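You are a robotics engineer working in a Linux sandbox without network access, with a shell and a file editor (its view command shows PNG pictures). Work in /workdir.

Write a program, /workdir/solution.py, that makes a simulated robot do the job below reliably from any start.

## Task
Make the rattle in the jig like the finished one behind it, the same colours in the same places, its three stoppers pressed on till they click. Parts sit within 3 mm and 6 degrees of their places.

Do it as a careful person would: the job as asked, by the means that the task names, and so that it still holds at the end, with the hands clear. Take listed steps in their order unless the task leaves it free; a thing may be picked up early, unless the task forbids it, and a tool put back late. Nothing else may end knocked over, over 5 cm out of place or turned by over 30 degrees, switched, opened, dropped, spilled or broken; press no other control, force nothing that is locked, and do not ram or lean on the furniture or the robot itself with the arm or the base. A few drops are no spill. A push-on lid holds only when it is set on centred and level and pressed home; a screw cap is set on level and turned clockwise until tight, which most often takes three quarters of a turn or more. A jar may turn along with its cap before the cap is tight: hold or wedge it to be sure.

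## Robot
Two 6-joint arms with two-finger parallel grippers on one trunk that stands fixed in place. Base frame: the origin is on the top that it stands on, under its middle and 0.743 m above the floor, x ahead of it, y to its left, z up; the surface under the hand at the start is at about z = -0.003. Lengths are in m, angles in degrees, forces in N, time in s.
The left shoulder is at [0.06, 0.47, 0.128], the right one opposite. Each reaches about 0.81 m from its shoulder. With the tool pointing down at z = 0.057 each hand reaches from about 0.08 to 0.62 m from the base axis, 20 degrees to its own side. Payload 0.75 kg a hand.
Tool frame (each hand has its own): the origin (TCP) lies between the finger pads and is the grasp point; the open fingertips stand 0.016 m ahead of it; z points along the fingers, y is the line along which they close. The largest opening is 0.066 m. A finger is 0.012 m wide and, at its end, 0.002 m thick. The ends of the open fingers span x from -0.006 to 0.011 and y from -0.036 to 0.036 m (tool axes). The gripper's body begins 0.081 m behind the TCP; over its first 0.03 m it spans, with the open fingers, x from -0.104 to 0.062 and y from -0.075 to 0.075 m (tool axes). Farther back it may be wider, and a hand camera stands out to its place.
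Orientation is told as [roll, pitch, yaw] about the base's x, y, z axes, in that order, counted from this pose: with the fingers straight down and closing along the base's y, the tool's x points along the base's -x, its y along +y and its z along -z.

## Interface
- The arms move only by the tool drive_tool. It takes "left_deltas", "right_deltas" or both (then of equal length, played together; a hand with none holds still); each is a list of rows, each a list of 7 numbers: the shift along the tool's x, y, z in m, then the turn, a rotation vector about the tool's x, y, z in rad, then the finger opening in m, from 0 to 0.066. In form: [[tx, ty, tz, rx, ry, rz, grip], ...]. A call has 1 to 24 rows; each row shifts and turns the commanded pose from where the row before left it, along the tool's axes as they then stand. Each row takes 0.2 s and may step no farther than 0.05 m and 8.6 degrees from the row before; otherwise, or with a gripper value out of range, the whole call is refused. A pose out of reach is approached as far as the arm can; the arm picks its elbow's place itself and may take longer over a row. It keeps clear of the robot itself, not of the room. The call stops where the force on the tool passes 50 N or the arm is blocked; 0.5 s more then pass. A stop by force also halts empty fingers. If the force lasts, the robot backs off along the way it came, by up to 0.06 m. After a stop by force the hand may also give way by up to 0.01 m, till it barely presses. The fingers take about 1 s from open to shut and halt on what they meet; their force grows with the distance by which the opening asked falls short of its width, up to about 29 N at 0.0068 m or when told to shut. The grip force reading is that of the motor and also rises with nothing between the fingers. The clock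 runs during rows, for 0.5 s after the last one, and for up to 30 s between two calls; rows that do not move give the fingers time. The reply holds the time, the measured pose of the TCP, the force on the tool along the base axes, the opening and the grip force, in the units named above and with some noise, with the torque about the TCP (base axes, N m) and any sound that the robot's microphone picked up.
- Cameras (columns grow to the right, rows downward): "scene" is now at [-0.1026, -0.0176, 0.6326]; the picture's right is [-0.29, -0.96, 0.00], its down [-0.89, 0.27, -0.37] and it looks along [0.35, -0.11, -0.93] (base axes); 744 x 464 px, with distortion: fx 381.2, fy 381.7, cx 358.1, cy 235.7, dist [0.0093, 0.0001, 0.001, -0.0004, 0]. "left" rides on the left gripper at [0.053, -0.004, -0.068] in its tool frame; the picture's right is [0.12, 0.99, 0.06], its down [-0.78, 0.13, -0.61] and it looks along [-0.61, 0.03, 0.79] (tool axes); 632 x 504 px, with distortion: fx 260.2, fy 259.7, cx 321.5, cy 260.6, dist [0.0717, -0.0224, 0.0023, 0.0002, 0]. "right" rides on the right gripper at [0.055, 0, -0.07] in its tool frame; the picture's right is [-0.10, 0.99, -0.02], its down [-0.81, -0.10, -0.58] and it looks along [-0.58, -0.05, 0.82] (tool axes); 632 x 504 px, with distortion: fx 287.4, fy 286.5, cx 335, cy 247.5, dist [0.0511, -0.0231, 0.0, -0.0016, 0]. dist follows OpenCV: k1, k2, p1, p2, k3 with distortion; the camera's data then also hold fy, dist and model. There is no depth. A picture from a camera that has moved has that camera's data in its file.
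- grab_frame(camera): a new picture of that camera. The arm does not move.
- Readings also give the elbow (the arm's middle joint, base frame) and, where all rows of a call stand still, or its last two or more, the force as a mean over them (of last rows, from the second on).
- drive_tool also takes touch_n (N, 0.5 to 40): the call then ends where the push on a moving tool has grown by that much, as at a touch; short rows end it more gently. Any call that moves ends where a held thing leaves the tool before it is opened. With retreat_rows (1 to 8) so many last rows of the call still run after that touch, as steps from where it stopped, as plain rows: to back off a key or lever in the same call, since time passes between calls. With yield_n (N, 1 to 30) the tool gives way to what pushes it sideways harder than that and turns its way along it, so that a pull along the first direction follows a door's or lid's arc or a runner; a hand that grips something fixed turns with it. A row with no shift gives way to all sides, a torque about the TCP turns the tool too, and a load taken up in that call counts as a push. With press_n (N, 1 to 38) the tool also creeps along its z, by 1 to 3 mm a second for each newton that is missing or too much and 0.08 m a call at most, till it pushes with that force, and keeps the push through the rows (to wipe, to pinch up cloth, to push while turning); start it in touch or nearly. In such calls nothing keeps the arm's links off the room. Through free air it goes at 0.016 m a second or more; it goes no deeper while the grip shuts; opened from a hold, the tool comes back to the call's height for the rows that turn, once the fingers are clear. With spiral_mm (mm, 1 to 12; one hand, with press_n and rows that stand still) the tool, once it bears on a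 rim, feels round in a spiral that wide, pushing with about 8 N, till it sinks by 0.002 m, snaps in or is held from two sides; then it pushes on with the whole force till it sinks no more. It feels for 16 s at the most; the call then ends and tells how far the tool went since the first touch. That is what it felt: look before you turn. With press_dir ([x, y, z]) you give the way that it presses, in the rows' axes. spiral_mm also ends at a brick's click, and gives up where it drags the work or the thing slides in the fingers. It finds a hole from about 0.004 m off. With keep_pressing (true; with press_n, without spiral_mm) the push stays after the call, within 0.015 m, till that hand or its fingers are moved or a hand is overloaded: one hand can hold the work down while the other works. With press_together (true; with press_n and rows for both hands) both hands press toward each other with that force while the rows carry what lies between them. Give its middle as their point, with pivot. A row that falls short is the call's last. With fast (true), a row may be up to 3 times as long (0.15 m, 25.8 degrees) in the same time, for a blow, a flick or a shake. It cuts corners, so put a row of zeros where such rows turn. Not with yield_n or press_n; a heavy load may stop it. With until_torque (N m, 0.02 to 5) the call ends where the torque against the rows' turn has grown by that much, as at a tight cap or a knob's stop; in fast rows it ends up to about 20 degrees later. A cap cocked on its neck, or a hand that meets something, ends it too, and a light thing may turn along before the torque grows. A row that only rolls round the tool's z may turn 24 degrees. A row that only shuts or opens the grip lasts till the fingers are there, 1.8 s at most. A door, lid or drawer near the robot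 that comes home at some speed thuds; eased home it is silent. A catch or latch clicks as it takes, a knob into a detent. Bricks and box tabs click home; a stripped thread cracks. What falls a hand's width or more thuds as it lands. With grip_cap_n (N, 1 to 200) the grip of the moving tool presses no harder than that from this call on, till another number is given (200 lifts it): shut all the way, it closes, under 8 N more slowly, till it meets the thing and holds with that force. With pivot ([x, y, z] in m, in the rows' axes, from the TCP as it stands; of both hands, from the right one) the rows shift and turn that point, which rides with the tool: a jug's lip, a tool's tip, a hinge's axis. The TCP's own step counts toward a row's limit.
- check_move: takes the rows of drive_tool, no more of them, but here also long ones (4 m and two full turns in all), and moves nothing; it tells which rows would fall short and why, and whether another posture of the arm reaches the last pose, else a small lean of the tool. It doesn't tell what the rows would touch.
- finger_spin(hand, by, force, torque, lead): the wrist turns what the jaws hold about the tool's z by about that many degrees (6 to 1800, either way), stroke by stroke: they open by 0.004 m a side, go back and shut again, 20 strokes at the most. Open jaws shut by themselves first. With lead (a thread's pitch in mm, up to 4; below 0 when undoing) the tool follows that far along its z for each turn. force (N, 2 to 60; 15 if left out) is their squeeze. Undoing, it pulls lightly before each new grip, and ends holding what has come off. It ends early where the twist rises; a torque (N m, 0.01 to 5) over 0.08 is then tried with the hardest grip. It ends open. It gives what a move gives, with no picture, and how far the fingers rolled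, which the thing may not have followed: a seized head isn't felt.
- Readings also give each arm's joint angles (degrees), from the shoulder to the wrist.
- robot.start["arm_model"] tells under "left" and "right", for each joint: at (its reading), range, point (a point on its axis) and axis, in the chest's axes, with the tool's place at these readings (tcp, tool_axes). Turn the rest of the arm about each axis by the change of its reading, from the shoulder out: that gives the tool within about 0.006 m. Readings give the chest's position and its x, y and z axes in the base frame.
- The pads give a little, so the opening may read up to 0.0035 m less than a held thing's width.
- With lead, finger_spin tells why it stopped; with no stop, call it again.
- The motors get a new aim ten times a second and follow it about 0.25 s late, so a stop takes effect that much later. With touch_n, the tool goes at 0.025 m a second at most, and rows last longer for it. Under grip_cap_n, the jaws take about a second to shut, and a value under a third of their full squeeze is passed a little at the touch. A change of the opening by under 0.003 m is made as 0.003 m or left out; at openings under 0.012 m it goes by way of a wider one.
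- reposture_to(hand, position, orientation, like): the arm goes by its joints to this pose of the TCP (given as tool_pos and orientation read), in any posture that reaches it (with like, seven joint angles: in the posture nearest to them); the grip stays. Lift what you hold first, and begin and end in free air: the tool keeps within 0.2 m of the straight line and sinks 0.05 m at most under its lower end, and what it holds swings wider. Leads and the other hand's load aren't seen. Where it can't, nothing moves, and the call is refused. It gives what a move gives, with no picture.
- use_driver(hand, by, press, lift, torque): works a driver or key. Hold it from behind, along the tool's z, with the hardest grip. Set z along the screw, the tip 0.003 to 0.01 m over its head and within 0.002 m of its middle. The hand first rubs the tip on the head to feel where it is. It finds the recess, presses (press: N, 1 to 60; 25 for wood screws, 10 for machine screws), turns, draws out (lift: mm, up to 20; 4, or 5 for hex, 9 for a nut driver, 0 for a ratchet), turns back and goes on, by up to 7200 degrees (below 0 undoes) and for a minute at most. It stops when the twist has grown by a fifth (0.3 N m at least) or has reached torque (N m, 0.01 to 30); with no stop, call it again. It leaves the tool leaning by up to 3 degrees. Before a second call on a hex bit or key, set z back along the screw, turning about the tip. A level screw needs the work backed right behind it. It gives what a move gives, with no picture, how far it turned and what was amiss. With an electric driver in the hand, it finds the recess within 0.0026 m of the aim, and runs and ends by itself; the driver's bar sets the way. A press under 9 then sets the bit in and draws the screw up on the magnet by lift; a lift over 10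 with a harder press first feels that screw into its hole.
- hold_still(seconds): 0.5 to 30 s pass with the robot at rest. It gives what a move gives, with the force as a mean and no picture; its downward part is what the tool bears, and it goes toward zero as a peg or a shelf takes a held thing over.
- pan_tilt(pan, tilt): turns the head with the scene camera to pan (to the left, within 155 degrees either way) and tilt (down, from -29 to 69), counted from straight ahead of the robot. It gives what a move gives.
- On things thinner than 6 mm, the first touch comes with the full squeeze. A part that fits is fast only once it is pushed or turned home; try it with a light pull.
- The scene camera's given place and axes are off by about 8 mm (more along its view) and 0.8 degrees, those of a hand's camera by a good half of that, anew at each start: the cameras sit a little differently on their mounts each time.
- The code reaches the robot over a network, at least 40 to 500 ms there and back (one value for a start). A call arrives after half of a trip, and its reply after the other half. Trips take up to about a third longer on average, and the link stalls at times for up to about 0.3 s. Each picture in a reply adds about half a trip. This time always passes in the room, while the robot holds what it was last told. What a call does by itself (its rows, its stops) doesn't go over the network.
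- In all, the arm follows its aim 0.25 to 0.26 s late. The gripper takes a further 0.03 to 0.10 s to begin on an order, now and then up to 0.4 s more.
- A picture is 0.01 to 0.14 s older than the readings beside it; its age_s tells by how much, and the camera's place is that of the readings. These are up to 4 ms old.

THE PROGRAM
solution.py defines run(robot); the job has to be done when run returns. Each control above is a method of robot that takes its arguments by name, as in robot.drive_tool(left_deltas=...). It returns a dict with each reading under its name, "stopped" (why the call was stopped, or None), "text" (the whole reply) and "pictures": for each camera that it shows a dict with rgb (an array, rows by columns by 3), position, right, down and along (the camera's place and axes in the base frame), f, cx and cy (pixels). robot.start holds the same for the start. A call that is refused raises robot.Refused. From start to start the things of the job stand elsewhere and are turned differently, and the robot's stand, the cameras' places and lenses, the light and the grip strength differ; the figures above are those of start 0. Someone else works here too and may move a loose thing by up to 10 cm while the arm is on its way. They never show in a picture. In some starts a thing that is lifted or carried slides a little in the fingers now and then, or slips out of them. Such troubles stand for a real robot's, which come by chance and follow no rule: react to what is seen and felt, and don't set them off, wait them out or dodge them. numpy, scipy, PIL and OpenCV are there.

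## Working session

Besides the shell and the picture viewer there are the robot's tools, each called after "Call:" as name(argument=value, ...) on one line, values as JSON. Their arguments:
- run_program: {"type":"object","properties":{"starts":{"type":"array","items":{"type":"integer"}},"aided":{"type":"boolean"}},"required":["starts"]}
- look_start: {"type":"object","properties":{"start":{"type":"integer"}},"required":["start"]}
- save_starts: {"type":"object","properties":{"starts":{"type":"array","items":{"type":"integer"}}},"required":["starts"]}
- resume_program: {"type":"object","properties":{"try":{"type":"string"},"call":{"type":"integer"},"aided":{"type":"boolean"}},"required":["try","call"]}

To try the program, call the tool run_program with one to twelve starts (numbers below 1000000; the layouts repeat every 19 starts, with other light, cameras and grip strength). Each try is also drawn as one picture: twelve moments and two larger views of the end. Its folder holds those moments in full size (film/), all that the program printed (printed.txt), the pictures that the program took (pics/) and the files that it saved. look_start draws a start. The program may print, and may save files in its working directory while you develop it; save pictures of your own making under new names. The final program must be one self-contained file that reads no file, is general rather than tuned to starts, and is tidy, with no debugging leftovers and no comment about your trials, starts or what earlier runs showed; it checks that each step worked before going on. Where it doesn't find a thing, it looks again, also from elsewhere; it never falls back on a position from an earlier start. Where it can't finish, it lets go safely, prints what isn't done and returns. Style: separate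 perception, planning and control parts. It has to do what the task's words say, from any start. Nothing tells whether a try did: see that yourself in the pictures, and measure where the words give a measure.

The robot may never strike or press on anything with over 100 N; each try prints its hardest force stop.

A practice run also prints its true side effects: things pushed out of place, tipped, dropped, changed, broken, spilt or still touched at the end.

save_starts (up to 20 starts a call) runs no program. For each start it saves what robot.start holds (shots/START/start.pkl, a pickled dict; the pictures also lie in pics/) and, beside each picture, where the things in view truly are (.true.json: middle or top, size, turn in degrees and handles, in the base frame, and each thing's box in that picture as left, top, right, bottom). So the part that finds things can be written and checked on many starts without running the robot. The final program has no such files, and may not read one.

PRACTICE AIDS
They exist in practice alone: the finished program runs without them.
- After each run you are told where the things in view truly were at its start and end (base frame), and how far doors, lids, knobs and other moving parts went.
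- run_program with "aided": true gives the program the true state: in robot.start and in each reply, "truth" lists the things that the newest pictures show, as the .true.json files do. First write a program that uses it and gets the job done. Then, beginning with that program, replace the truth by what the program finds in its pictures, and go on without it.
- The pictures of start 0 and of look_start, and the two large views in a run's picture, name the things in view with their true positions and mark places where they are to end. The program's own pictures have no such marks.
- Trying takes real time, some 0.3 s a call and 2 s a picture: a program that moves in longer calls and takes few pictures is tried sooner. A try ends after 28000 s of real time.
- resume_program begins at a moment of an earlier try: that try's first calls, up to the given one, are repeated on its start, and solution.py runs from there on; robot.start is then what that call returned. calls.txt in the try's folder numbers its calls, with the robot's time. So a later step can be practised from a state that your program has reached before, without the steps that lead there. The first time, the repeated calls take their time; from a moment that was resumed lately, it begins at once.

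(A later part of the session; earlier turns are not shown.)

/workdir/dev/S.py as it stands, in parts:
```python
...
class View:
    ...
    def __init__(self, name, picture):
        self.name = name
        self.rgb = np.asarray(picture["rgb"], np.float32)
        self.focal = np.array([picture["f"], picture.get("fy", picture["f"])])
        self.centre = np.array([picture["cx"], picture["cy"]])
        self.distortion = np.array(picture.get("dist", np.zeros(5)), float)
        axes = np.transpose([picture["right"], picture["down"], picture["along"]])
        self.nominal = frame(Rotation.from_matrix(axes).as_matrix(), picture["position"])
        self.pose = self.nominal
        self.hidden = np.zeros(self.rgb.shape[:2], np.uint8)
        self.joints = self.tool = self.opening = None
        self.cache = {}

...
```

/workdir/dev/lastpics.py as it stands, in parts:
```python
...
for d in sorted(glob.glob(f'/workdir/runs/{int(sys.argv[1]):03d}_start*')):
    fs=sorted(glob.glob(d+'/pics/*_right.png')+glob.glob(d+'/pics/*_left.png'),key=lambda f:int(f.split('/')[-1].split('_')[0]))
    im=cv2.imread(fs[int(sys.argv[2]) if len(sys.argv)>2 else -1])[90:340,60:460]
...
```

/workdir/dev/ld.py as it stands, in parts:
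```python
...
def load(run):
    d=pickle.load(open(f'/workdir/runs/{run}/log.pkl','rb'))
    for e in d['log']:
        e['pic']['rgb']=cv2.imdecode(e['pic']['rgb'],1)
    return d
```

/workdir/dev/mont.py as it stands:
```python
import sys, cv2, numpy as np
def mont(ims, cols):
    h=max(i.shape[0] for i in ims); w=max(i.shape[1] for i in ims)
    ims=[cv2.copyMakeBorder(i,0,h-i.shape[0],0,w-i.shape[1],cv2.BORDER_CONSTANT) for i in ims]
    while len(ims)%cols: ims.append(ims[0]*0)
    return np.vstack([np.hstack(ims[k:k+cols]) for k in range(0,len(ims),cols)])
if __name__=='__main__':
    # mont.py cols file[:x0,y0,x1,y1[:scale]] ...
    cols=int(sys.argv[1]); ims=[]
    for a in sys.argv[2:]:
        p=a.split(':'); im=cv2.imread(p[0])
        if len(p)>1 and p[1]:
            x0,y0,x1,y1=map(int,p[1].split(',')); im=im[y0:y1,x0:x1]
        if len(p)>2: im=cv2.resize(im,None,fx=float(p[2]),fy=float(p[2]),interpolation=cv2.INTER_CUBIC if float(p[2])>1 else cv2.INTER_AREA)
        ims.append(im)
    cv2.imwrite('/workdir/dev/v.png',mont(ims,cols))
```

View /workdir/dev/v.png

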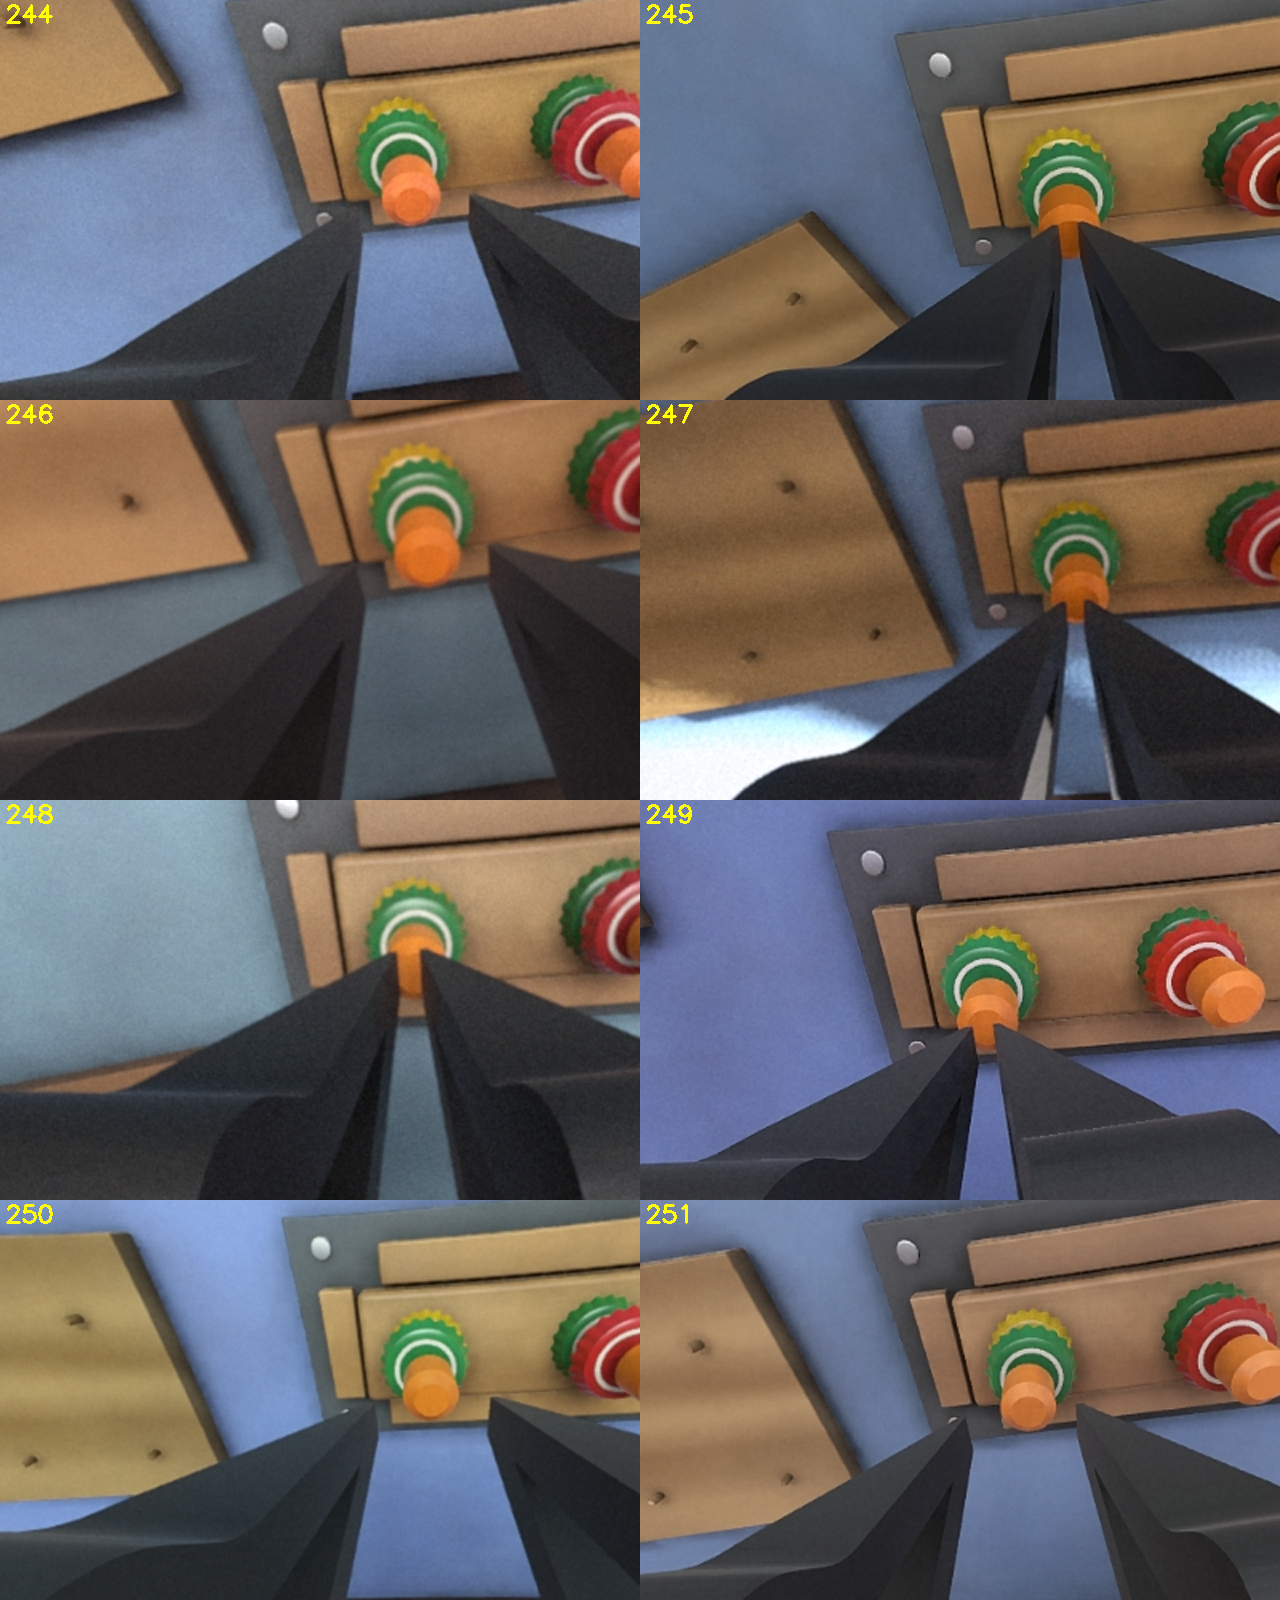

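```bash
cd /workdir && cat runs/066_start244/pics/897_right.json | head -c 600; echo; cat > dev/beadpics.py <<'E'
import sys, glob, json, cv2, numpy as np
sys.path.insert(0,'/workdir/dev')
from mont import mont
# beadpics.py RUN start:x,y,z(pin 2 bead):X,Y,Z(finished rattle) ...
ims=[]
for a in sys.argv[2:]:
    s,p,q=a.split(':'); p=np.array(eval(p)); q=np.array(eval(q))
    d=f'/workdir/runs/{int(sys.argv[1]):03d}_start{s}'
    fs=sorted(glob.glob(d+'/pics/*_right.png')+glob.glob(d+'/pics/*_left.png'),key=lambda f:int(f.split('/')[-1].split('_')[0]))
    def crop(f,p,half,w=420,h=200):
        j=json.load(open(f[:-3]+'json')); v=p-np.array(j['position']); z=v@j['along']
        if z<0.05: return None,9
        u=j['cx']+j['f']*(v@j['right'])/z; r=j['cy']+j['f']*(v@j['down'])/z; k=j['f']*half/z
        if not(k*0.6<u<632-k*0.6 and 40<r<330): return None,9
        M=np.array([[2*k/w,0,u-k],[0,2*k/w,r-k*h/w]])
        return cv2.warpAffine(cv2.imread(f),M,(w,h),flags=cv2.WARP_INVERSE_MAP|cv2.INTER_CUBIC),np.linalg.norm(v)
    # longest stretch of threading-hand pictures before the last one = the beads
    names=[f.split('_')[-1] for f in fs]; main=names[-1]
    runs=[];k=0
    while k<len(fs):
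        e=k
        while e<len(fs) and names[e]==names[k]: e+=1
        if names[k]==main: runs.append((e-k,k,e))
        k=e
    _,k,e=max(runs[:-1])
    im=next(c for c,dist in (crop(f,p,0.11) for f in fs[k:e][::-1]) if c is not None and dist<0.2)
    cands=[(json.load(open(f[:-3]+'json'))['position'][2],f) for f in fs[2:22] if crop(f,q,0.14)[0] is not None and f.endswith(main)]
    model=crop(max(cands,key=lambda c:-abs(crop(c[1],q,.14)[1]-0.21)-abs(c[0]-0.2))[1],q,0.16)[0]
    for x in (model,im):
        x=cv2.rotate(x,cv2.ROTATE_180); cv2.putText(x,s,(5,22),0,0.8,(0,255,255),2); ims.append(x)
cv2.imwrite('/workdir/dev/v.png',mont(ims,4))
E
python3 dev/beadpics.py 66 244:.286,-.069,.032:.515,-.014,.102 245:.295,-.14,.034:.519,-.072,.103 246:.253,-.093,.033:.484,-.071,.107 247:.237,-.118,.033:.462,-.057,.105 248:.207,-.147,.03:.439,-.118,.104 249:.324,-.145,.033:.555,-.113,.106 250:.279,-.12,.033:.503,-.055,.106 251:.255,-.046,.025:.483,-.001,.099
```

```text
{"position": [0.2511, -0.1478, 0.1714], "right": [0.0368, 0.9961, 0.0805], "down": [0.8448, -0.074, 0.5299], "along": [0.5338, 0.0485, -0.8442], "f": 221.2, "cx": 318.6, "cy": 246.0, "fy": 220.8, "dist": [0.1, -0.0265, -0.0009, 0.0003, 0], "model": "radial", "age_s": 0.041}Traceback (most recent call last):
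  File "/workdir/dev/beadpics.py", line 28, in <module>
    model=crop(max(cands,key=lambda c:-abs(crop(c[1],q,.14)[1]-0.21)-abs(c[0]-0.2))[1],q,0.16)[0]
               ~~~^^^^^^^^^^^^^^^^^^^^^^^^^^^^^^^^^^^^^^^^^^^^^^^^^^^^^^^^^^^^^^^^^
ValueError: max() iterable argument is empty
```

View /workdir/dev/v.png

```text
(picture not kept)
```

```bash
cd /workdir && ls runs/066_start244/pics/*.png | xargs -n1 basename | tr '\n' ' '; for s in 245 246 247 248 249 250 251; do echo; ls runs/066_start$s/pics/*.png | wc -l; done
```

```text
000_left.png 000_right.png 000_scene.png 007_scene.png 013_right.png 017_right.png 020_right.png 025_right.png 029_right.png 036_left.png 039_left.png 043_left.png 048_left.png 052_left.png 060_right.png 063_right.png 068_scene.png 072_left.png 075_left.png 079_left.png 082_left.png 091_left.png 097_left.png 112_right.png 120_right.png 125_right.png 131_right.png 134_right.png 141_right.png 149_right.png 152_right.png 158_left.png 161_left.png 165_left.png 168_left.png 173_left.png 187_right.png 190_right.png 196_right.png 199_right.png 202_right.png 206_right.png 209_right.png 215_left.png 218_left.png 221_left.png 224_left.png 234_left.png 237_left.png 242_left.png 255_right.png 258_right.png 263_right.png 266_right.png 270_right.png 277_right.png 280_right.png 283_right.png 287_right.png 290_right.png 293_right.png 296_right.png 300_right.png 304_right.png 307_right.png 310_right.png 313_right.png 320_left.png 323_left.png 328_right.png 331_right.png 335_right.png 338_right.png 341_right.png 344_right.png 348_right.png 351_right.png 354_right.png 357_right.png 364_left.png 367_left.png 372_scene.png 375_left.png 378_left.png 383_right.png 386_right.png 390_right.png 393_right.png 396_right.png 399_right.png 403_scene.png 406_right.png 409_right.png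 412_right.png 415_right.png 421_left.png 424_left.png 429_right.png 432_right.png 436_scene.png 439_left.png 442_left.png 447_right.png 450_right.png 453_right.png 457_right.png 460_right.png 463_right.png 466_right.png 474_right.png 476_right.png 479_right.png 484_right.png 493_right.png 496_right.png 499_right.png 502_right.png 508_right.png 513_right.png 524_right.png 527_right.png 530_right.png 533_right.png 537_right.png 542_right.png 545_right.png 551_right.png 554_right.png 557_right.png 560_right.png 563_right.png 566_right.png 570_right.png 574_right.png 577_right.png 582_right.png 585_right.png 590_left.png 593_left.png 596_left.png 599_left.png 606_left.png 612_left.png 623_right.png 627_right.png 632_right.png 637_right.png 640_right.png 644_right.png 655_right.png 658_right.png 663_left.png 666_left.png 670_left.png 675_left.png 678_left.png 680_left.png 685_left.png 696_right.png 699_right.png 704_right.png 708_right.png 712_right.png 722_right.png 725_right.png 730_left.png 733_left.png 736_left.png 741_left.png 743_left.png 748_left.png 760_right.png 764_right.png 769_right.png 774_right.png 777_right.png 780_right.png 784_right.png 787_right.png 790_right.png 793_right.png 797_right.png 800_right.png 804_right.png 807_right.png 810_right.png 813_right.png 816_right.png 818_right.png 828_right.png 831_right.png 834_right.png 837_right.png 841_right.png 845_right.png 850_right.png 861_right.png 864_right.png 866_right.png 875_right.png 878_right.png 881_right.png 884_right.png 890_right.png 894_right.png 897_right.png 901_right.png 907_right.png 
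154

157

154

166

181

149

190
```

```bash
cd /workdir && python3 - <<'E'
s=open('dev/beadpics.py').read()
a=s.index("    cands=");b=s.index("    for x in (model,im)")
s=s[:a]+'''    num=lambda f:int(f.split('/')[-1].split('_')[0])
    sc=sorted(n for n in map(num,glob.glob(d+'/pics/*_scene.png')) if n>30)[0]
    model=crop([f for f in fs if num(f)<sc][-1],q,0.16,force=True)[0]
'''+s[b:]
s=s.replace("w=420,h=200):","w=420,h=200,force=False):").replace("if not(k*0.6","if not force and not(k*0.6")
open('dev/beadpics.py','w').write(s)
E
python3 dev/beadpics.py 66 244:.286,-.069,.032:.515,-.014,.102 245:.295,-.14,.034:.519,-.072,.103 246:.253,-.093,.033:.484,-.071,.107 247:.237,-.118,.033:.462,-.057,.105 248:.207,-.147,.03:.439,-.118,.104 249:.324,-.145,.033:.555,-.113,.106 250:.279,-.12,.033:.503,-.055,.106 251:.255,-.046,.025:.483,-.001,.099 && echo ok
```

```text
ok
```

View /workdir/dev/v.png

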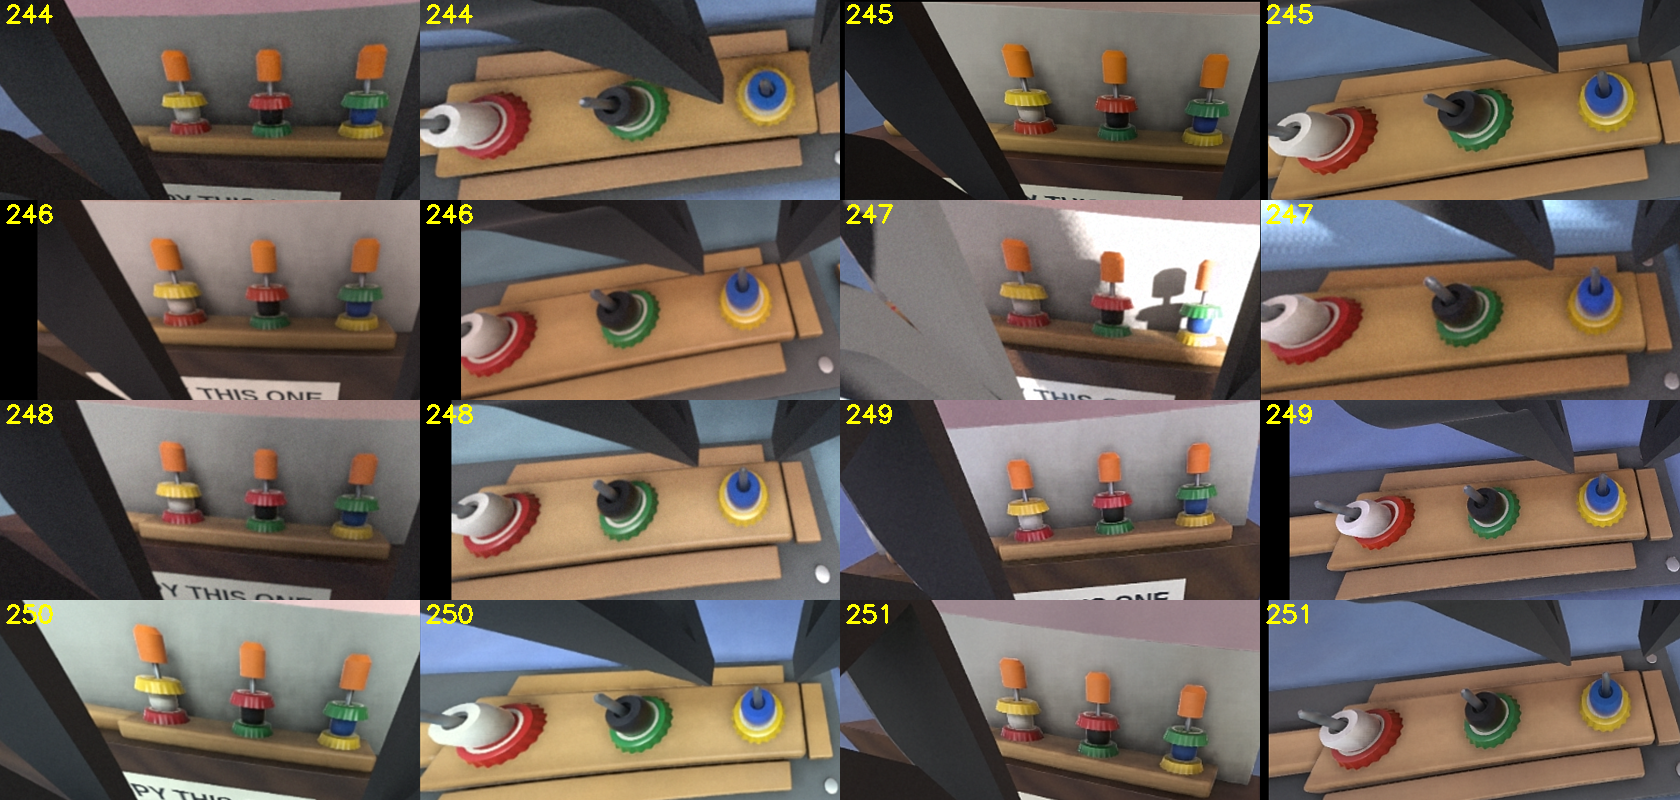

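Call:
run_program(starts=[252,253,254,255,256,257,258,259])

```text
start 252: the program ran to its end; ended at 1213 s after 745 calls; force stops 0; side effects: none; picture: runs/067_start252/film.png
truly, at the start (base frame, m): red bottle top middle [0.372, 0.191, 0.021], turned 20.0 degrees; white bead middle [0.429, -0.54, 0.004], turned 91.0 degrees; yellow bottle top middle [0.277, 0.112, 0.021], turned -131.0 degrees; green bottle top middle [0.332, 0.241, 0.021], turned -141.0 degrees; black bead middle [0.524, -0.484, 0.004], turned 80.0 degrees; red bottle top middle [0.326, 0.152, 0.021], turned 40.0 degrees; yellow bottle top middle [0.284, 0.203, 0.021], turned 17.0 degrees; blue bead middle [0.329, -0.333, 0.004], turned -32.0 degrees; green bottle top middle [0.237, 0.163, 0.021], turned 38.0 degrees; stopper middle [0.262, -0.347, 0.016], turned -148.0 degrees; stopper middle [0.293, -0.378, 0.016], turned -180.0 degrees; stopper middle [0.356, -0.462, 0.016], turned 121.0 degrees; bottle top board middle [0.306, 0.177, 0.009], turned -141.0 degrees; rattle stick middle [0.388, -0.109, 0.033], turned -89.0 degrees; finished rattle middle [0.619, -0.106, 0.105], turned -89.0 degrees; bead board middle [0.282, -0.403, 0.005], turned -61.0 degrees
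truly, at the end (base frame, m): red bottle top middle [0.388, -0.154, 0.039], turned -112.0 degrees; white bead middle [0.389, -0.089, 0.032], turned -40.0 degrees; yellow bottle top middle [0.392, -0.218, 0.021], turned 109.0 degrees; green bottle top middle [0.39, -0.219, 0.039], turned 73.0 degrees; black bead middle [0.39, -0.153, 0.032], turned 86.0 degrees; red bottle top middle [0.389, -0.088, 0.021], turned -87.0 degrees; yellow bottle top middle [0.387, -0.089, 0.039], turned -106.0 degrees; green bottle top middle [0.391, -0.154, 0.021], turned -78.0 degrees; stopper middle [0.388, -0.089, 0.059], turned -179.0 degrees; stopper middle [0.39, -0.218, 0.059], turned -180.0 degrees; stopper middle [0.389, -0.154, 0.059], turned 121.0 degrees; bead board middle [0.282, -0.403, 0.005], turned -61.0 degrees; bottle top board middle [0.305, 0.178, 0.009], turned -141.0 degrees; rattle stick middle [0.389, -0.109, 0.033], turned -89.0 degrees

start 253: the program ran to its end; ended at 1143 s after 743 calls; force stops 0; side effects: none; picture: runs/067_start253/film.png
truly, at the start (base frame, m): red bottle top middle [0.372, 0.114, 0.022], turned -145.0 degrees; white bead middle [0.131, -0.196, 0.006], turned 153.0 degrees; yellow bottle top middle [0.423, 0.076, 0.022], turned 45.0 degrees; green bottle top middle [0.498, 0.172, 0.022], turned -141.0 degrees; black bead middle [-0.061, -0.111, 0.006], turned 134.0 degrees; red bottle top middle [0.448, 0.209, 0.022], turned 68.0 degrees; yellow bottle top middle [0.463, 0.124, 0.022], turned -115.0 degrees; blue bead middle [0.16, -0.115, 0.006], turned -174.0 degrees; green bottle top middle [0.411, 0.164, 0.022], turned 49.0 degrees; stopper middle [0.028, -0.206, 0.017], turned 61.0 degrees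; stopper middle [-0.004, -0.25, 0.017], turned -67.0 degrees; stopper middle [-0.043, -0.315, 0.017], turned -123.0 degrees; finished rattle middle [0.354, -0.146, 0.106], turned -131.0 degrees; rattle stick middle [0.18, 0.005, 0.034], turned -131.0 degrees; bottle top board middle [0.437, 0.143, 0.011], turned -128.0 degrees; bead board middle [-0.018, -0.264, 0.007], turned -109.0 degrees
truly, at the end (base frame, m): red bottle top middle [0.194, 0.019, 0.023], turned 44.0 degrees; white bead middle [0.194, 0.019, 0.034], turned 5.0 degrees; yellow bottle top middle [0.193, 0.02, 0.04], turned -166.0 degrees; green bottle top middle [0.109, -0.076, 0.04], turned 31.0 degrees; black bead middle [0.152, -0.029, 0.034], turned -173.0 degrees; red bottle top middle [0.152, -0.029, 0.04], turned 175.0 degrees; yellow bottle top middle [0.108, -0.076, 0.023], turned -5.0 degrees; blue bead middle [0.11, -0.077, 0.034], turned 4.0 degrees; green bottle top middle [0.151, -0.029, 0.023], turned -113.0 degrees; stopper middle [0.151, -0.029, 0.06], turned -82.0 degrees; stopper middle [0.193, 0.02, 0.06], turned 147.0 degrees; stopper middle [0.109, -0.077, 0.06], turned 55.0 degrees; finished rattle middle [0.354, -0.146, 0.106], turned -131.0 degrees; bead board middle [-0.018, -0.264, 0.007], turned -109.0 degrees; rattle stick middle [0.18, 0.005, 0.034], turned -131.0 degrees; bottle top board middle [0.434, 0.144, 0.011], turned -127.0 degrees

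start 254: the program ran to its end; ended at 1002 s after 693 calls; force stops 0; side effects: none; picture: runs/067_start254/film.png
truly, at the start (base frame, m): red bottle top middle [0.112, 0.239, 0.024], turned -113.0 degrees; white bead middle [0.35, -0.125, 0.006], turned -59.0 degrees; yellow bottle top middle [0.156, 0.364, 0.024], turned -113.0 degrees; green bottle top middle [0.135, 0.301, 0.024], turned 58.0 degrees; black bead middle [0.217, -0.254, 0.006], turned 167.0 degrees; red bottle top middle [0.221, 0.341, 0.024], turned 66.0 degrees; yellow bottle top middle [0.199, 0.276, 0.024], turned 85.0 degrees; blue bead middle [0.393, -0.095, 0.006], turned -44.0 degrees; green bottle top middle [0.178, 0.215, 0.024], turned 71.0 degrees; stopper middle [0.384, -0.193, 0.019], turned -33.0 degrees; stopper middle [0.446, -0.312, 0.019], turned 91.0 degrees; stopper middle [0.363, -0.436, 0.006], turned 112.0 degrees; bead board middle [0.385, -0.287, 0.007], turned -63.0 degrees; bottle top board middle [0.167, 0.289, 0.011], turned -109.0 degrees
truly, at the end (base frame, m): red bottle top middle [0.275, 0.008, 0.024], turned 148.0 degrees; white bead middle [0.275, 0.009, 0.036], turned -56.0 degrees; yellow bottle top middle [0.275, 0.009, 0.044], turned 113.0 degrees; green bottle top middle [0.286, -0.13, 0.044], turned -57.0 degrees; black bead middle [0.28, -0.06, 0.036], turned 112.0 degrees; red bottle top middle [0.281, -0.061, 0.044], turned -67.0 degrees; yellow bottle top middle [0.286, -0.129, 0.024], turned -32.0 degrees; blue bead middle [0.287, -0.13, 0.036], turned -138.0 degrees; green bottle top middle [0.281, -0.061, 0.024], turned -40.0 degrees; stopper middle [0.28, -0.061, 0.065], turned -108.0 degrees; stopper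 middle [0.274, 0.009, 0.065], turned 73.0 degrees; stopper middle [0.286, -0.13, 0.065], turned 44.0 degrees; bottle top board middle [0.166, 0.291, 0.011], turned -109.0 degrees; bead board middle [0.385, -0.287, 0.007], turned -63.0 degrees

start 255: the program ran to its end; ended at 851 s after 693 calls; force stops 0; side effects: none; picture: runs/067_start255/film.png
truly, at the start (base frame, m): red bottle top middle [0.445, 0.307, 0.019], turned -128.0 degrees; white bead middle [0.249, -0.122, 0.003], turned 40.0 degrees; yellow bottle top middle [0.505, 0.281, 0.019], turned 86.0 degrees; green bottle top middle [0.479, 0.225, 0.019], turned 46.0 degrees; black bead middle [0.464, -0.118, 0.003], turned -49.0 degrees; red bottle top middle [0.452, 0.171, 0.019], turned -110.0 degrees; yellow bottle top middle [0.395, 0.199, 0.019], turned -118.0 degrees; blue bead middle [0.441, -0.459, 0.003], turned 73.0 degrees; green bottle top middle [0.42, 0.252, 0.019], turned -105.0 degrees; stopper middle [0.4, -0.233, 0.003], turned 48.0 degrees; stopper middle [0.265, -0.283, 0.014], turned -153.0 degrees; stopper middle [0.278, -0.399, 0.014], turned -145.0 degrees; bottle top board middle [0.45, 0.24, 0.007], turned -115.0 degrees; rattle stick middle [0.336, -0.09, 0.031], turned -90.0 degrees; finished rattle middle [0.567, -0.083, 0.104], turned -90.0 degrees; bead board middle [0.256, -0.361, 0.004], turned -77.0 degrees
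truly, at the end (base frame, m): red bottle top middle [0.336, -0.133, 0.037], turned 72.0 degrees; white bead middle [0.336, -0.07, 0.03], turned 6.0 degrees; yellow bottle top middle [0.336, -0.198, 0.019], turned -77.0 degrees; green bottle top middle [0.336, -0.135, 0.019], turned -89.0 degrees; black bead middle [0.336, -0.134, 0.03], turned 150.0 degrees; red bottle top middle [0.336, -0.069, 0.019], turned 107.0 degrees; yellow bottle top middle [0.337, -0.07, 0.037], turned 102.0 degrees; green bottle top middle [0.336, -0.198, 0.037], turned 37.0 degrees; stopper middle [0.336, -0.071, 0.056], turned 42.0 degrees; stopper middle [0.337, -0.197, 0.056], turned 126.0 degrees; stopper middle [0.336, -0.134, 0.056], turned -160.0 degrees; bead board middle [0.255, -0.361, 0.004], turned -77.0 degrees; bottle top board middle [0.449, 0.239, 0.007], turned -114.0 degrees; rattle stick middle [0.336, -0.09, 0.031], turned -90.0 degrees

start 256: the program ran to its end; ended at 996 s after 672 calls; force stops 0; side effects: none; picture: runs/067_start256/film.png
truly, at the start (base frame, m): red bottle top middle [0.234, 0.16, 0.02], turned -141.0 degrees; white bead middle [0.372, -0.332, 0.016], turned -170.0 degrees; yellow bottle top middle [0.337, 0.241, 0.02], turned -129.0 degrees; green bottle top middle [0.282, 0.266, 0.02], turned 59.0 degrees; black bead middle [0.425, -0.199, 0.005], turned -72.0 degrees; red bottle top middle [0.259, 0.212, 0.02], turned 51.0 degrees; yellow bottle top middle [0.314, 0.19, 0.02], turned 58.0 degrees; blue bead middle [0.279, -0.452, 0.005], turned -174.0 degrees; green bottle top middle [0.29, 0.136, 0.02], turned 78.0 degrees; stopper middle [0.347, -0.284, 0.016], turned -82.0 degrees; stopper middle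 [0.348, -0.326, 0.016], turned -59.0 degrees; stopper middle [0.373, -0.486, 0.005], turned -6.0 degrees; rattle stick middle [0.309, -0.059, 0.031], turned -89.0 degrees; finished rattle middle [0.538, -0.043, 0.106], turned -89.0 degrees; bottle top board middle [0.286, 0.201, 0.009], turned -113.0 degrees; bead board middle [0.328, -0.348, 0.005], turned -87.0 degrees
truly, at the end (base frame, m): red bottle top middle [0.31, -0.1, 0.037], turned 108.0 degrees; yellow bottle top middle [0.309, -0.041, 0.037], turned 88.0 degrees; green bottle top middle [0.311, -0.1, 0.021], turned -143.0 degrees; red bottle top middle [0.31, -0.04, 0.021], turned -71.0 degrees; yellow bottle top middle [0.313, -0.16, 0.021], turned -77.0 degrees; green bottle top middle [0.312, -0.159, 0.037], turned -49.0 degrees; stopper middle [0.31, -0.1, 0.056], turned -37.0 degrees; stopper middle [0.309, -0.04, 0.056], turned -127.0 degrees; stopper middle [0.312, -0.16, 0.056], turned 3.0 degrees; bead board middle [0.328, -0.348, 0.005], turned -87.0 degrees; bottle top board middle [0.286, 0.205, 0.009], turned -115.0 degrees

start 257: the program ran to its end; ended at 1139 s after 651 calls; force stops 0; side effects: none; picture: runs/067_start257/film.png
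truly, at the start (base frame, m): red bottle top middle [0.212, -0.282, 0.023], turned 112.0 degrees; white bead middle [0.318, 0.337, 0.018], turned -141.0 degrees; yellow bottle top middle [0.187, -0.227, 0.023], turned -75.0 degrees; green bottle top middle [0.292, -0.311, 0.023], turned -52.0 degrees; black bead middle [0.241, 0.243, 0.007], turned -146.0 degrees; red bottle top middle [0.269, -0.256, 0.023], turned 108.0 degrees; yellow bottle top middle [0.246, -0.201, 0.023], turned 122.0 degrees; blue bead middle [0.285, 0.159, 0.007], turned -105.0 degrees; green bottle top middle [0.235, -0.336, 0.023], turned 104.0 degrees; stopper middle [0.315, 0.298, 0.018], turned -57.0 degrees; stopper middle [0.345, 0.316, 0.018], turned 77.0 degrees; stopper middle [0.358, 0.449, 0.007], turned -51.0 degrees; rattle stick middle [0.342, 0.027, 0.034], turned 91.0 degrees; finished rattle middle [0.112, 0.024, 0.108], turned 91.0 degrees; bottle top board middle [0.241, -0.269, 0.011], turned 114.0 degrees; bead board middle [0.366, 0.345, 0.008], turned 82.0 degrees
truly, at the end (base frame, m): red bottle top middle [0.342, 0.009, 0.023], turned -111.0 degrees; white bead middle [0.342, 0.009, 0.034], turned 35.0 degrees; yellow bottle top middle [0.34, 0.133, 0.023], turned 41.0 degrees; green bottle top middle [0.34, 0.071, 0.023], turned 119.0 degrees; red bottle top middle [0.342, 0.07, 0.04], turned -116.0 degrees; yellow bottle top middle [0.343, 0.009, 0.04], turned -110.0 degrees; green bottle top middle [0.34, 0.134, 0.04], turned -113.0 degrees; stopper middle [0.342, 0.008, 0.059], turned 153.0 degrees; stopper middle [0.341, 0.071, 0.059], turned -75.0 degrees; stopper middle [0.34, 0.133, 0.059], turned 44.0 degrees; bead board middle [0.366, 0.345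, 0.008], turned 82.0 degrees; bottle top board middle [0.238, -0.27, 0.011], turned 114.0 degrees

start 258: the program ran to its end; ended at 1011 s after 655 calls; force stops 0; side effects: none; picture: runs/067_start258/film.png
truly, at the start (base frame, m): red bottle top middle [0.295, 0.179, 0.024], turned 97.0 degrees; white bead middle [0.298, -0.288, 0.02], turned 87.0 degrees; yellow bottle top middle [0.287, 0.304, 0.024], turned 110.0 degrees; green bottle top middle [0.352, 0.31, 0.024], turned -84.0 degrees; black bead middle [0.365, -0.046, 0.007], turned 116.0 degrees; red bottle top middle [0.364, 0.185, 0.024], turned -77.0 degrees; yellow bottle top middle [0.29, 0.241, 0.024], turned -79.0 degrees; blue bead middle [0.332, -0.064, 0.007], turned -40.0 degrees; green bottle top middle [0.357, 0.248, 0.024], turned -108.0 degrees; stopper middle [0.33, -0.307, 0.02], turned 40.0 degrees; stopper middle [0.38, -0.305, 0.02], turned -153.0 degrees; stopper middle [0.315, -0.487, 0.007], turned 109.0 degrees; rattle stick middle [0.249, -0.072, 0.037], turned -85.0 degrees; finished rattle middle [0.479, -0.053, 0.108], turned -85.0 degrees; bottle top board middle [0.324, 0.244, 0.012], turned -85.0 degrees; bead board middle [0.346, -0.346, 0.008], turned -46.0 degrees
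truly, at the end (base frame, m): red bottle top middle [0.249, -0.052, 0.025], turned -34.0 degrees; yellow bottle top middle [0.248, -0.052, 0.043], turned -32.0 degrees; green bottle top middle [0.259, -0.184, 0.043], turned 124.0 degrees; red bottle top middle [0.254, -0.118, 0.043], turned 86.0 degrees; yellow bottle top middle [0.26, -0.182, 0.025], turned 146.0 degrees; blue bead middle [0.26, -0.183, 0.036], turned -131.0 degrees; green bottle top middle [0.255, -0.117, 0.025], turned 112.0 degrees; stopper middle [0.248, -0.051, 0.063], turned 10.0 degrees; stopper middle [0.254, -0.117, 0.063], turned 172.0 degrees; stopper middle [0.259, -0.183, 0.063], turned 50.0 degrees; bead board middle [0.346, -0.346, 0.008], turned -46.0 degrees; bottle top board middle [0.323, 0.245, 0.012], turned -85.0 degrees; rattle stick middle [0.25, -0.072, 0.037], turned -85.0 degrees

start 259: the program ran to its end; ended at 996 s after 687 calls; force stops 0; side effects: none; picture: runs/067_start259/film.png
truly, at the start (base frame, m): red bottle top middle [0.198, 0.201, 0.015], turned -104.0 degrees; white bead middle [0.454, -0.242, -0.001], turned -123.0 degrees; yellow bottle top middle [0.203, 0.146, 0.015], turned -81.0 degrees; green bottle top middle [0.131, 0.254, 0.015], turned -74.0 degrees; black bead middle [0.437, -0.367, -0.001], turned -168.0 degrees; red bottle top middle [0.137, 0.197, 0.015], turned -88.0 degrees; yellow bottle top middle [0.143, 0.14, 0.015], turned -92.0 degrees; blue bead middle [0.29, -0.275, -0.001], turned 142.0 degrees; green bottle top middle [0.192, 0.261, 0.015], turned -61.0 degrees; stopper middle [0.368, -0.261, -0.001], turned 153.0 degrees; stopper middle [0.336, -0.346, 0.01], turned 116.0 degrees;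 stopper middle [0.345, -0.425, 0.01], turned 131.0 degrees; rattle stick middle [0.301, -0.081, 0.026], turned -83.0 degrees; finished rattle middle [0.53, -0.054, 0.1], turned -83.0 degrees; bottle top board middle [0.168, 0.2, 0.004], turned -85.0 degrees; bead board middle [0.311, -0.386, 0.0], turned -66.0 degrees
truly, at the end (base frame, m): red bottle top middle [0.301, -0.063, 0.015], turned 149.0 degrees; white bead middle [0.3, -0.063, 0.026], turned 120.0 degrees; yellow bottle top middle [0.314, -0.182, 0.015], turned 175.0 degrees; green bottle top middle [0.307, -0.122, 0.015], turned -172.0 degrees; black bead middle [0.307, -0.123, 0.026], turned -87.0 degrees; red bottle top middle [0.307, -0.123, 0.032], turned 176.0 degrees; yellow bottle top middle [0.3, -0.064, 0.032], turned 166.0 degrees; blue bead middle [0.314, -0.183, 0.026], turned 73.0 degrees; green bottle top middle [0.314, -0.182, 0.032], turned -174.0 degrees; stopper middle [0.313, -0.183, 0.05], turned 133.0 degrees; stopper middle [0.3, -0.063, 0.05], turned 102.0 degrees; stopper middle [0.306, -0.123, 0.05], turned 131.0 degrees; bead board middle [0.311, -0.386, 0.0], turned -66.0 degrees; bottle top board middle [0.167, 0.203, 0.004], turned -85.0 degrees; rattle stick middle [0.302, -0.082, 0.026], turned -83.0 degrees
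```

```bash
cd /workdir; for s in 252 253 254 255 256 257 258 259; do echo "== $s: $(cat runs/067_start$s/printed.txt | head -5)"; done; cmp solution.py runs/067_start252/solution.py && cmp solution.py runs/066_start244/solution.py && echo identical; cp solution.py /tmp/solution_067.py
python3 dev/beadpics.py 67 252:.39,-.153,.032:.619,-.106,.105 253:.152,-.029,.034:.354,-.146,.106 254:.28,-.06,.036:.507,.008,.107 255:.336,-.134,.03:.567,-.083,.104 256:.31,-.1,.031:.538,-.043,.106 257:.341,.071,.034:.112,.024,.108 258:.254,-.117,.036:.479,-.053,.108 259:.307,-.123,.026:.53,-.054,.1 && echo ok
for d in runs/066_* runs/067_*; do echo "$d scene pics: $(ls $d/pics/*_scene.png | xargs -n1 basename | sed 's/_scene.png//' | tr '\n' ' ')"; done
```

```text
== 252: 
== 253: 
== 254: 
== 255: 
== 256: 
== 257: 
== 258: 
== 259: 
identical
ok
runs/066_start244 scene pics: 000 007 068 372 403 436 
runs/066_start245 scene pics: 000 007 069 
runs/066_start246 scene pics: 000 007 068 
runs/066_start247 scene pics: 000 007 070 360 
runs/066_start248 scene pics: 000 007 071 
runs/066_start249 scene pics: 000 007 088 
runs/066_start250 scene pics: 000 007 070 268 
runs/066_start251 scene pics: 000 007 080 277 533 592 790 
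runs/067_start252 scene pics: 000 007 072 290 320 349 377 
runs/067_start253 scene pics: 000 007 080 348 368 388 751 
runs/067_start254 scene pics: 000 007 069 700 
runs/067_start255 scene pics: 000 007 075 279 
runs/067_start256 scene pics: 000 007 070 
runs/067_start257 scene pics: 000 007 078 
runs/067_start258 scene pics: 000 007 081 278 667 
runs/067_start259 scene pics: 000 007 074 
```

View /workdir/dev/v.png

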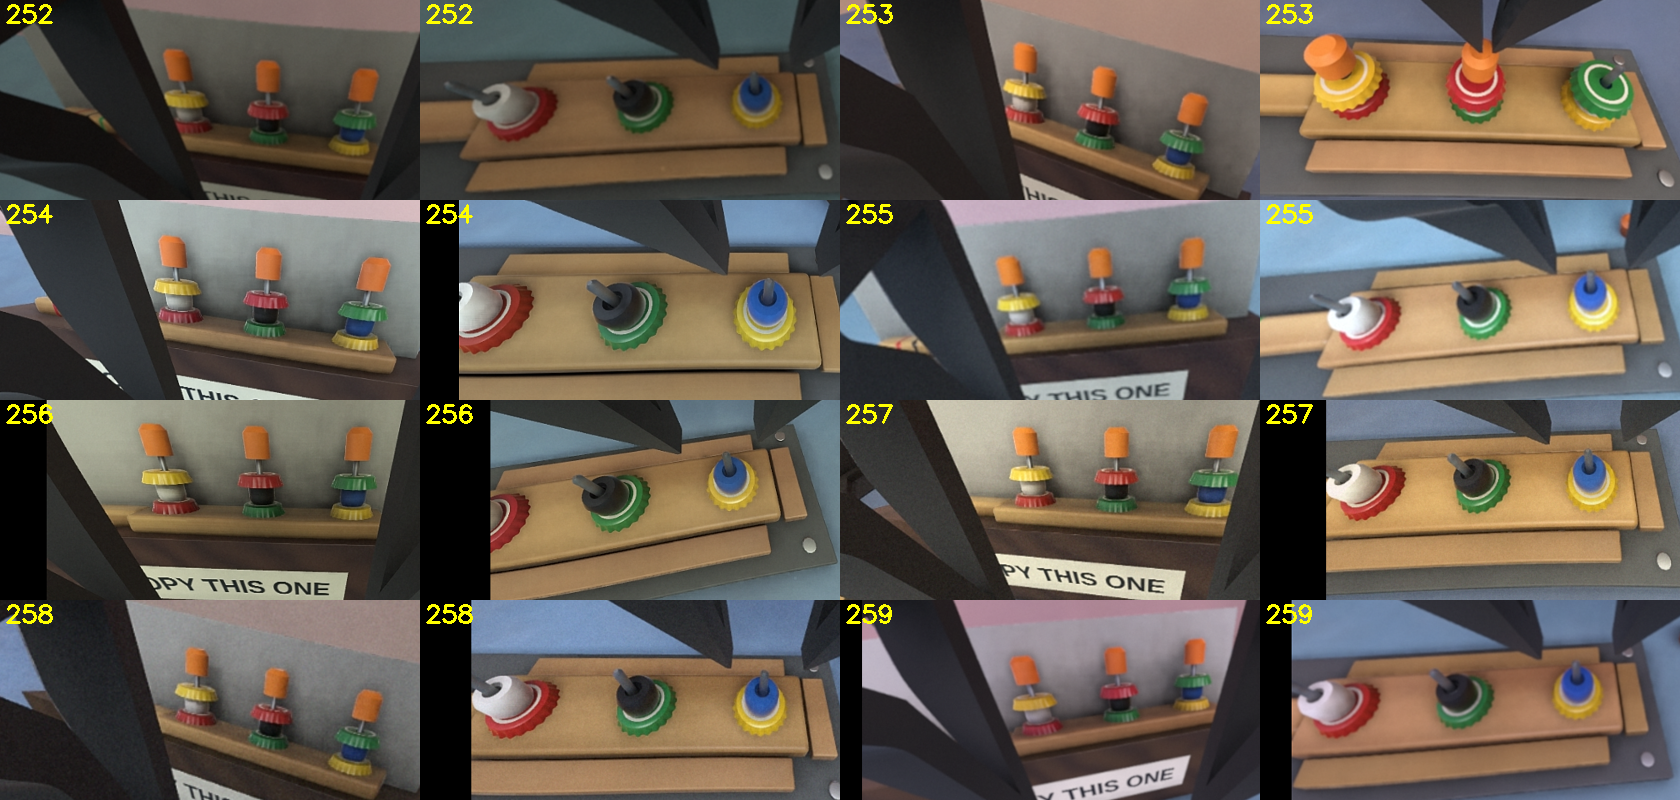

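```bash
cd /workdir && cat > dev/presurvey.py <<'E'
import sys, glob, cv2, json
sys.path.insert(0,'/workdir/dev')
from mont import mont
num=lambda f:int(f.split('/')[-1].split('_')[0])
ims=[]
for r in sys.argv[1:]:
  for d in sorted(glob.glob(f'/workdir/runs/{int(r):03d}_start*')):
    fs=sorted(glob.glob(d+'/pics/*.png'),key=num); last=0
    for k,f in enumerate(fs):
        if 'scene' in f and num(f)>100:
            if num(f)-last>45:
                for g in fs[k-3:k]:
                    im=cv2.resize(cv2.imread(g)[20:380,100:540],(275,225),interpolation=cv2.INTER_AREA)
                    cv2.putText(im,d.split('start')[-1]+' '+g.split('/')[-1][:-4],(3,16),0,0.55,(0,255,255),2); ims.append(im)
            last=num(f)
cv2.imwrite('/workdir/dev/v.png',mont(ims,6))
E
python3 dev/presurvey.py 66 67 && echo ok
```

```text
ok
```

View /workdir/dev/v.png

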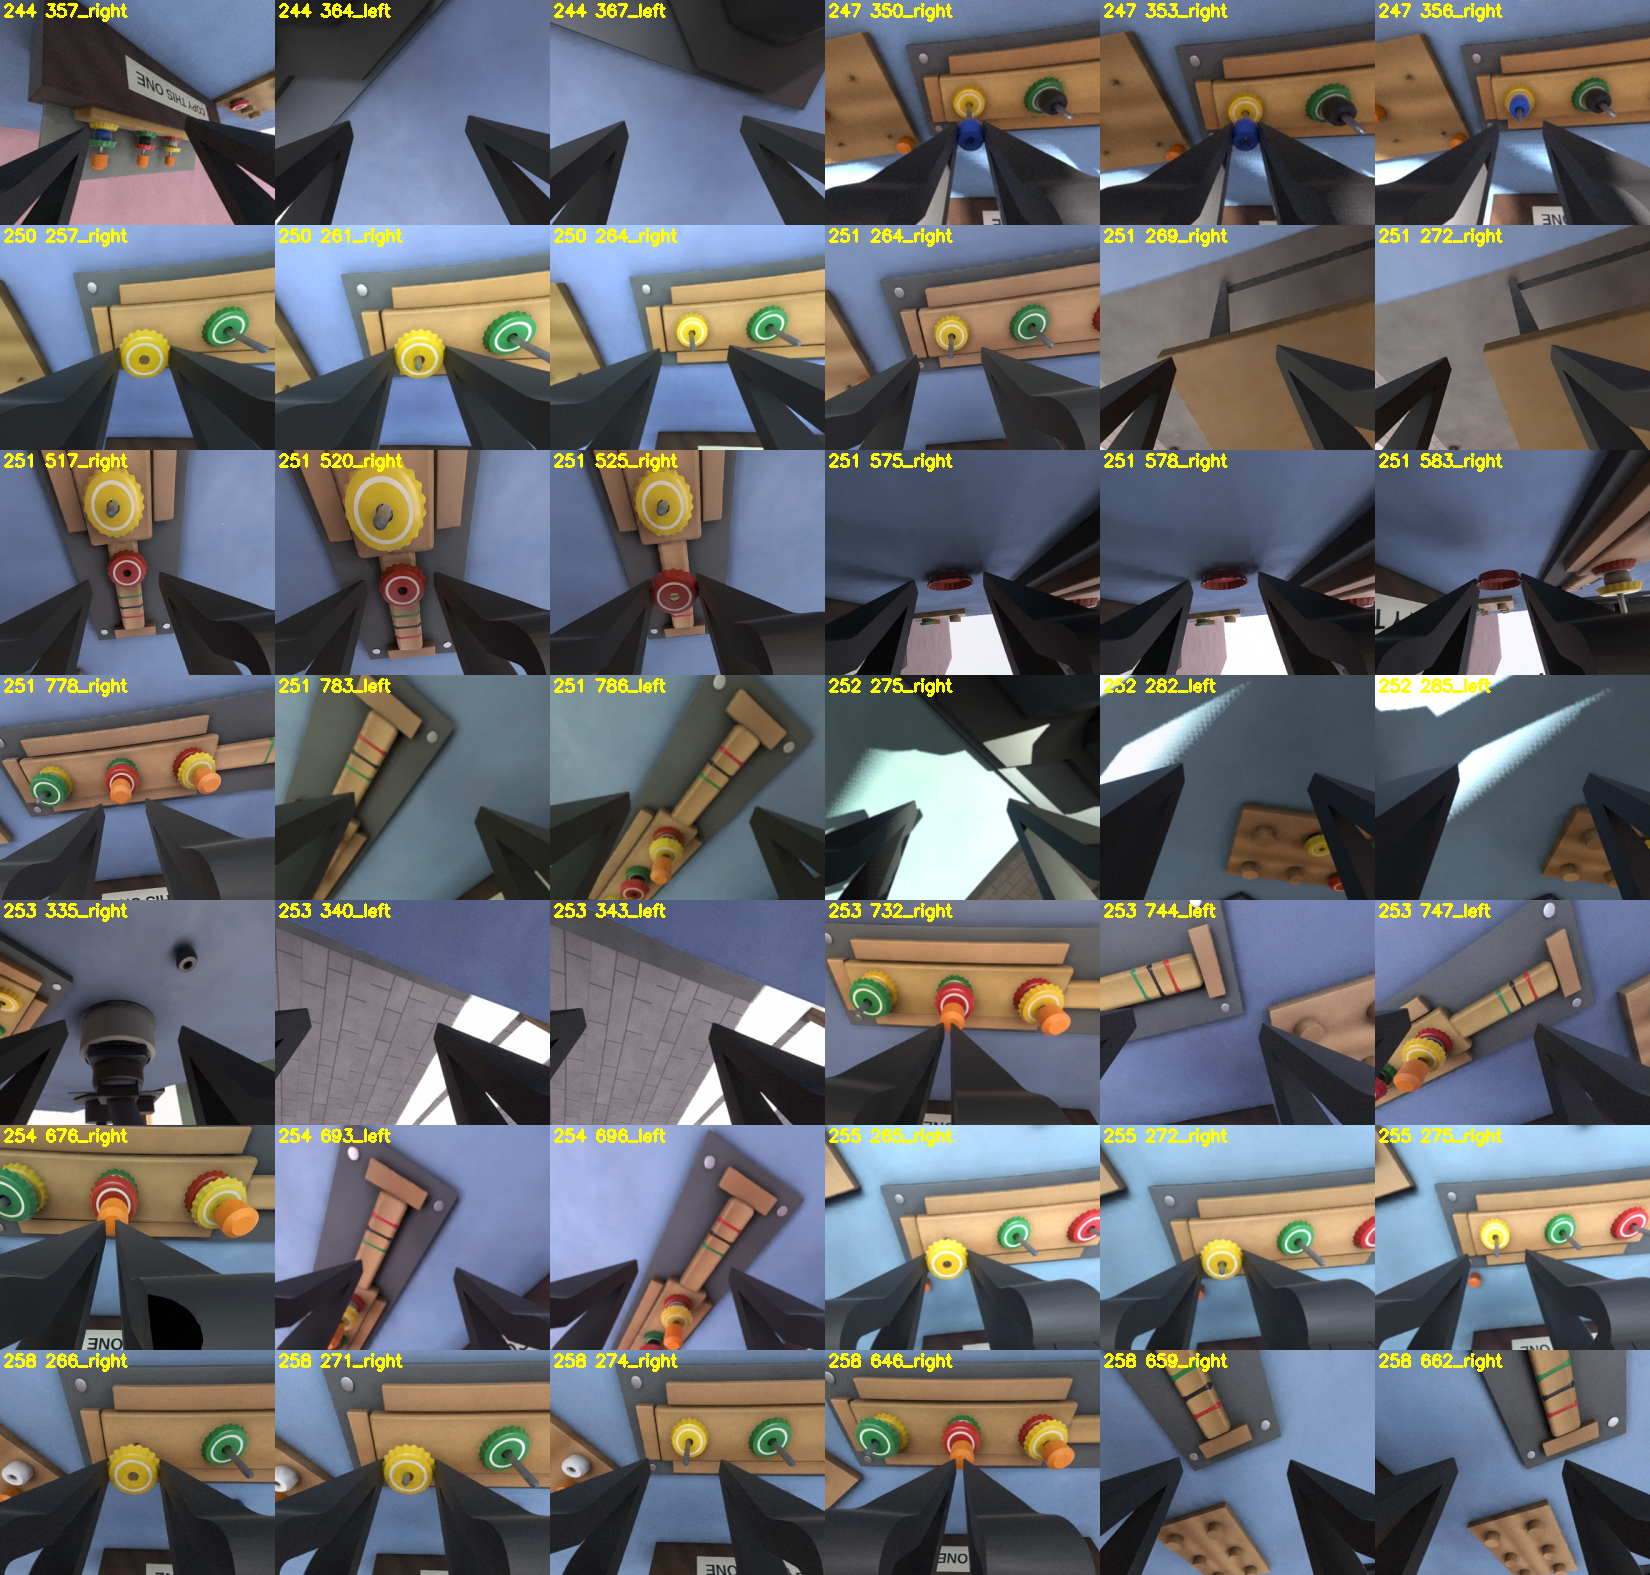

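```bash
cd /workdir && python3 - <<'E'
import sys, glob, cv2
sys.path.insert(0,'dev')
from mont import mont
num=lambda f:int(f.split('/')[-1].split('_')[0])
ims=[]
for g in sorted(glob.glob('runs/066_start251/pics/*.png'),key=num):
    if 523<num(g)<665:
        im=cv2.resize(cv2.imread(g)[20:380,100:540],(275,225),interpolation=cv2.INTER_AREA)
        cv2.putText(im,g.split('/')[-1][:-4],(3,16),0,0.55,(0,255,255),2); ims.append(im)
cv2.imwrite('dev/v.png',mont(ims,6))
E
```

```text
(no output)
```

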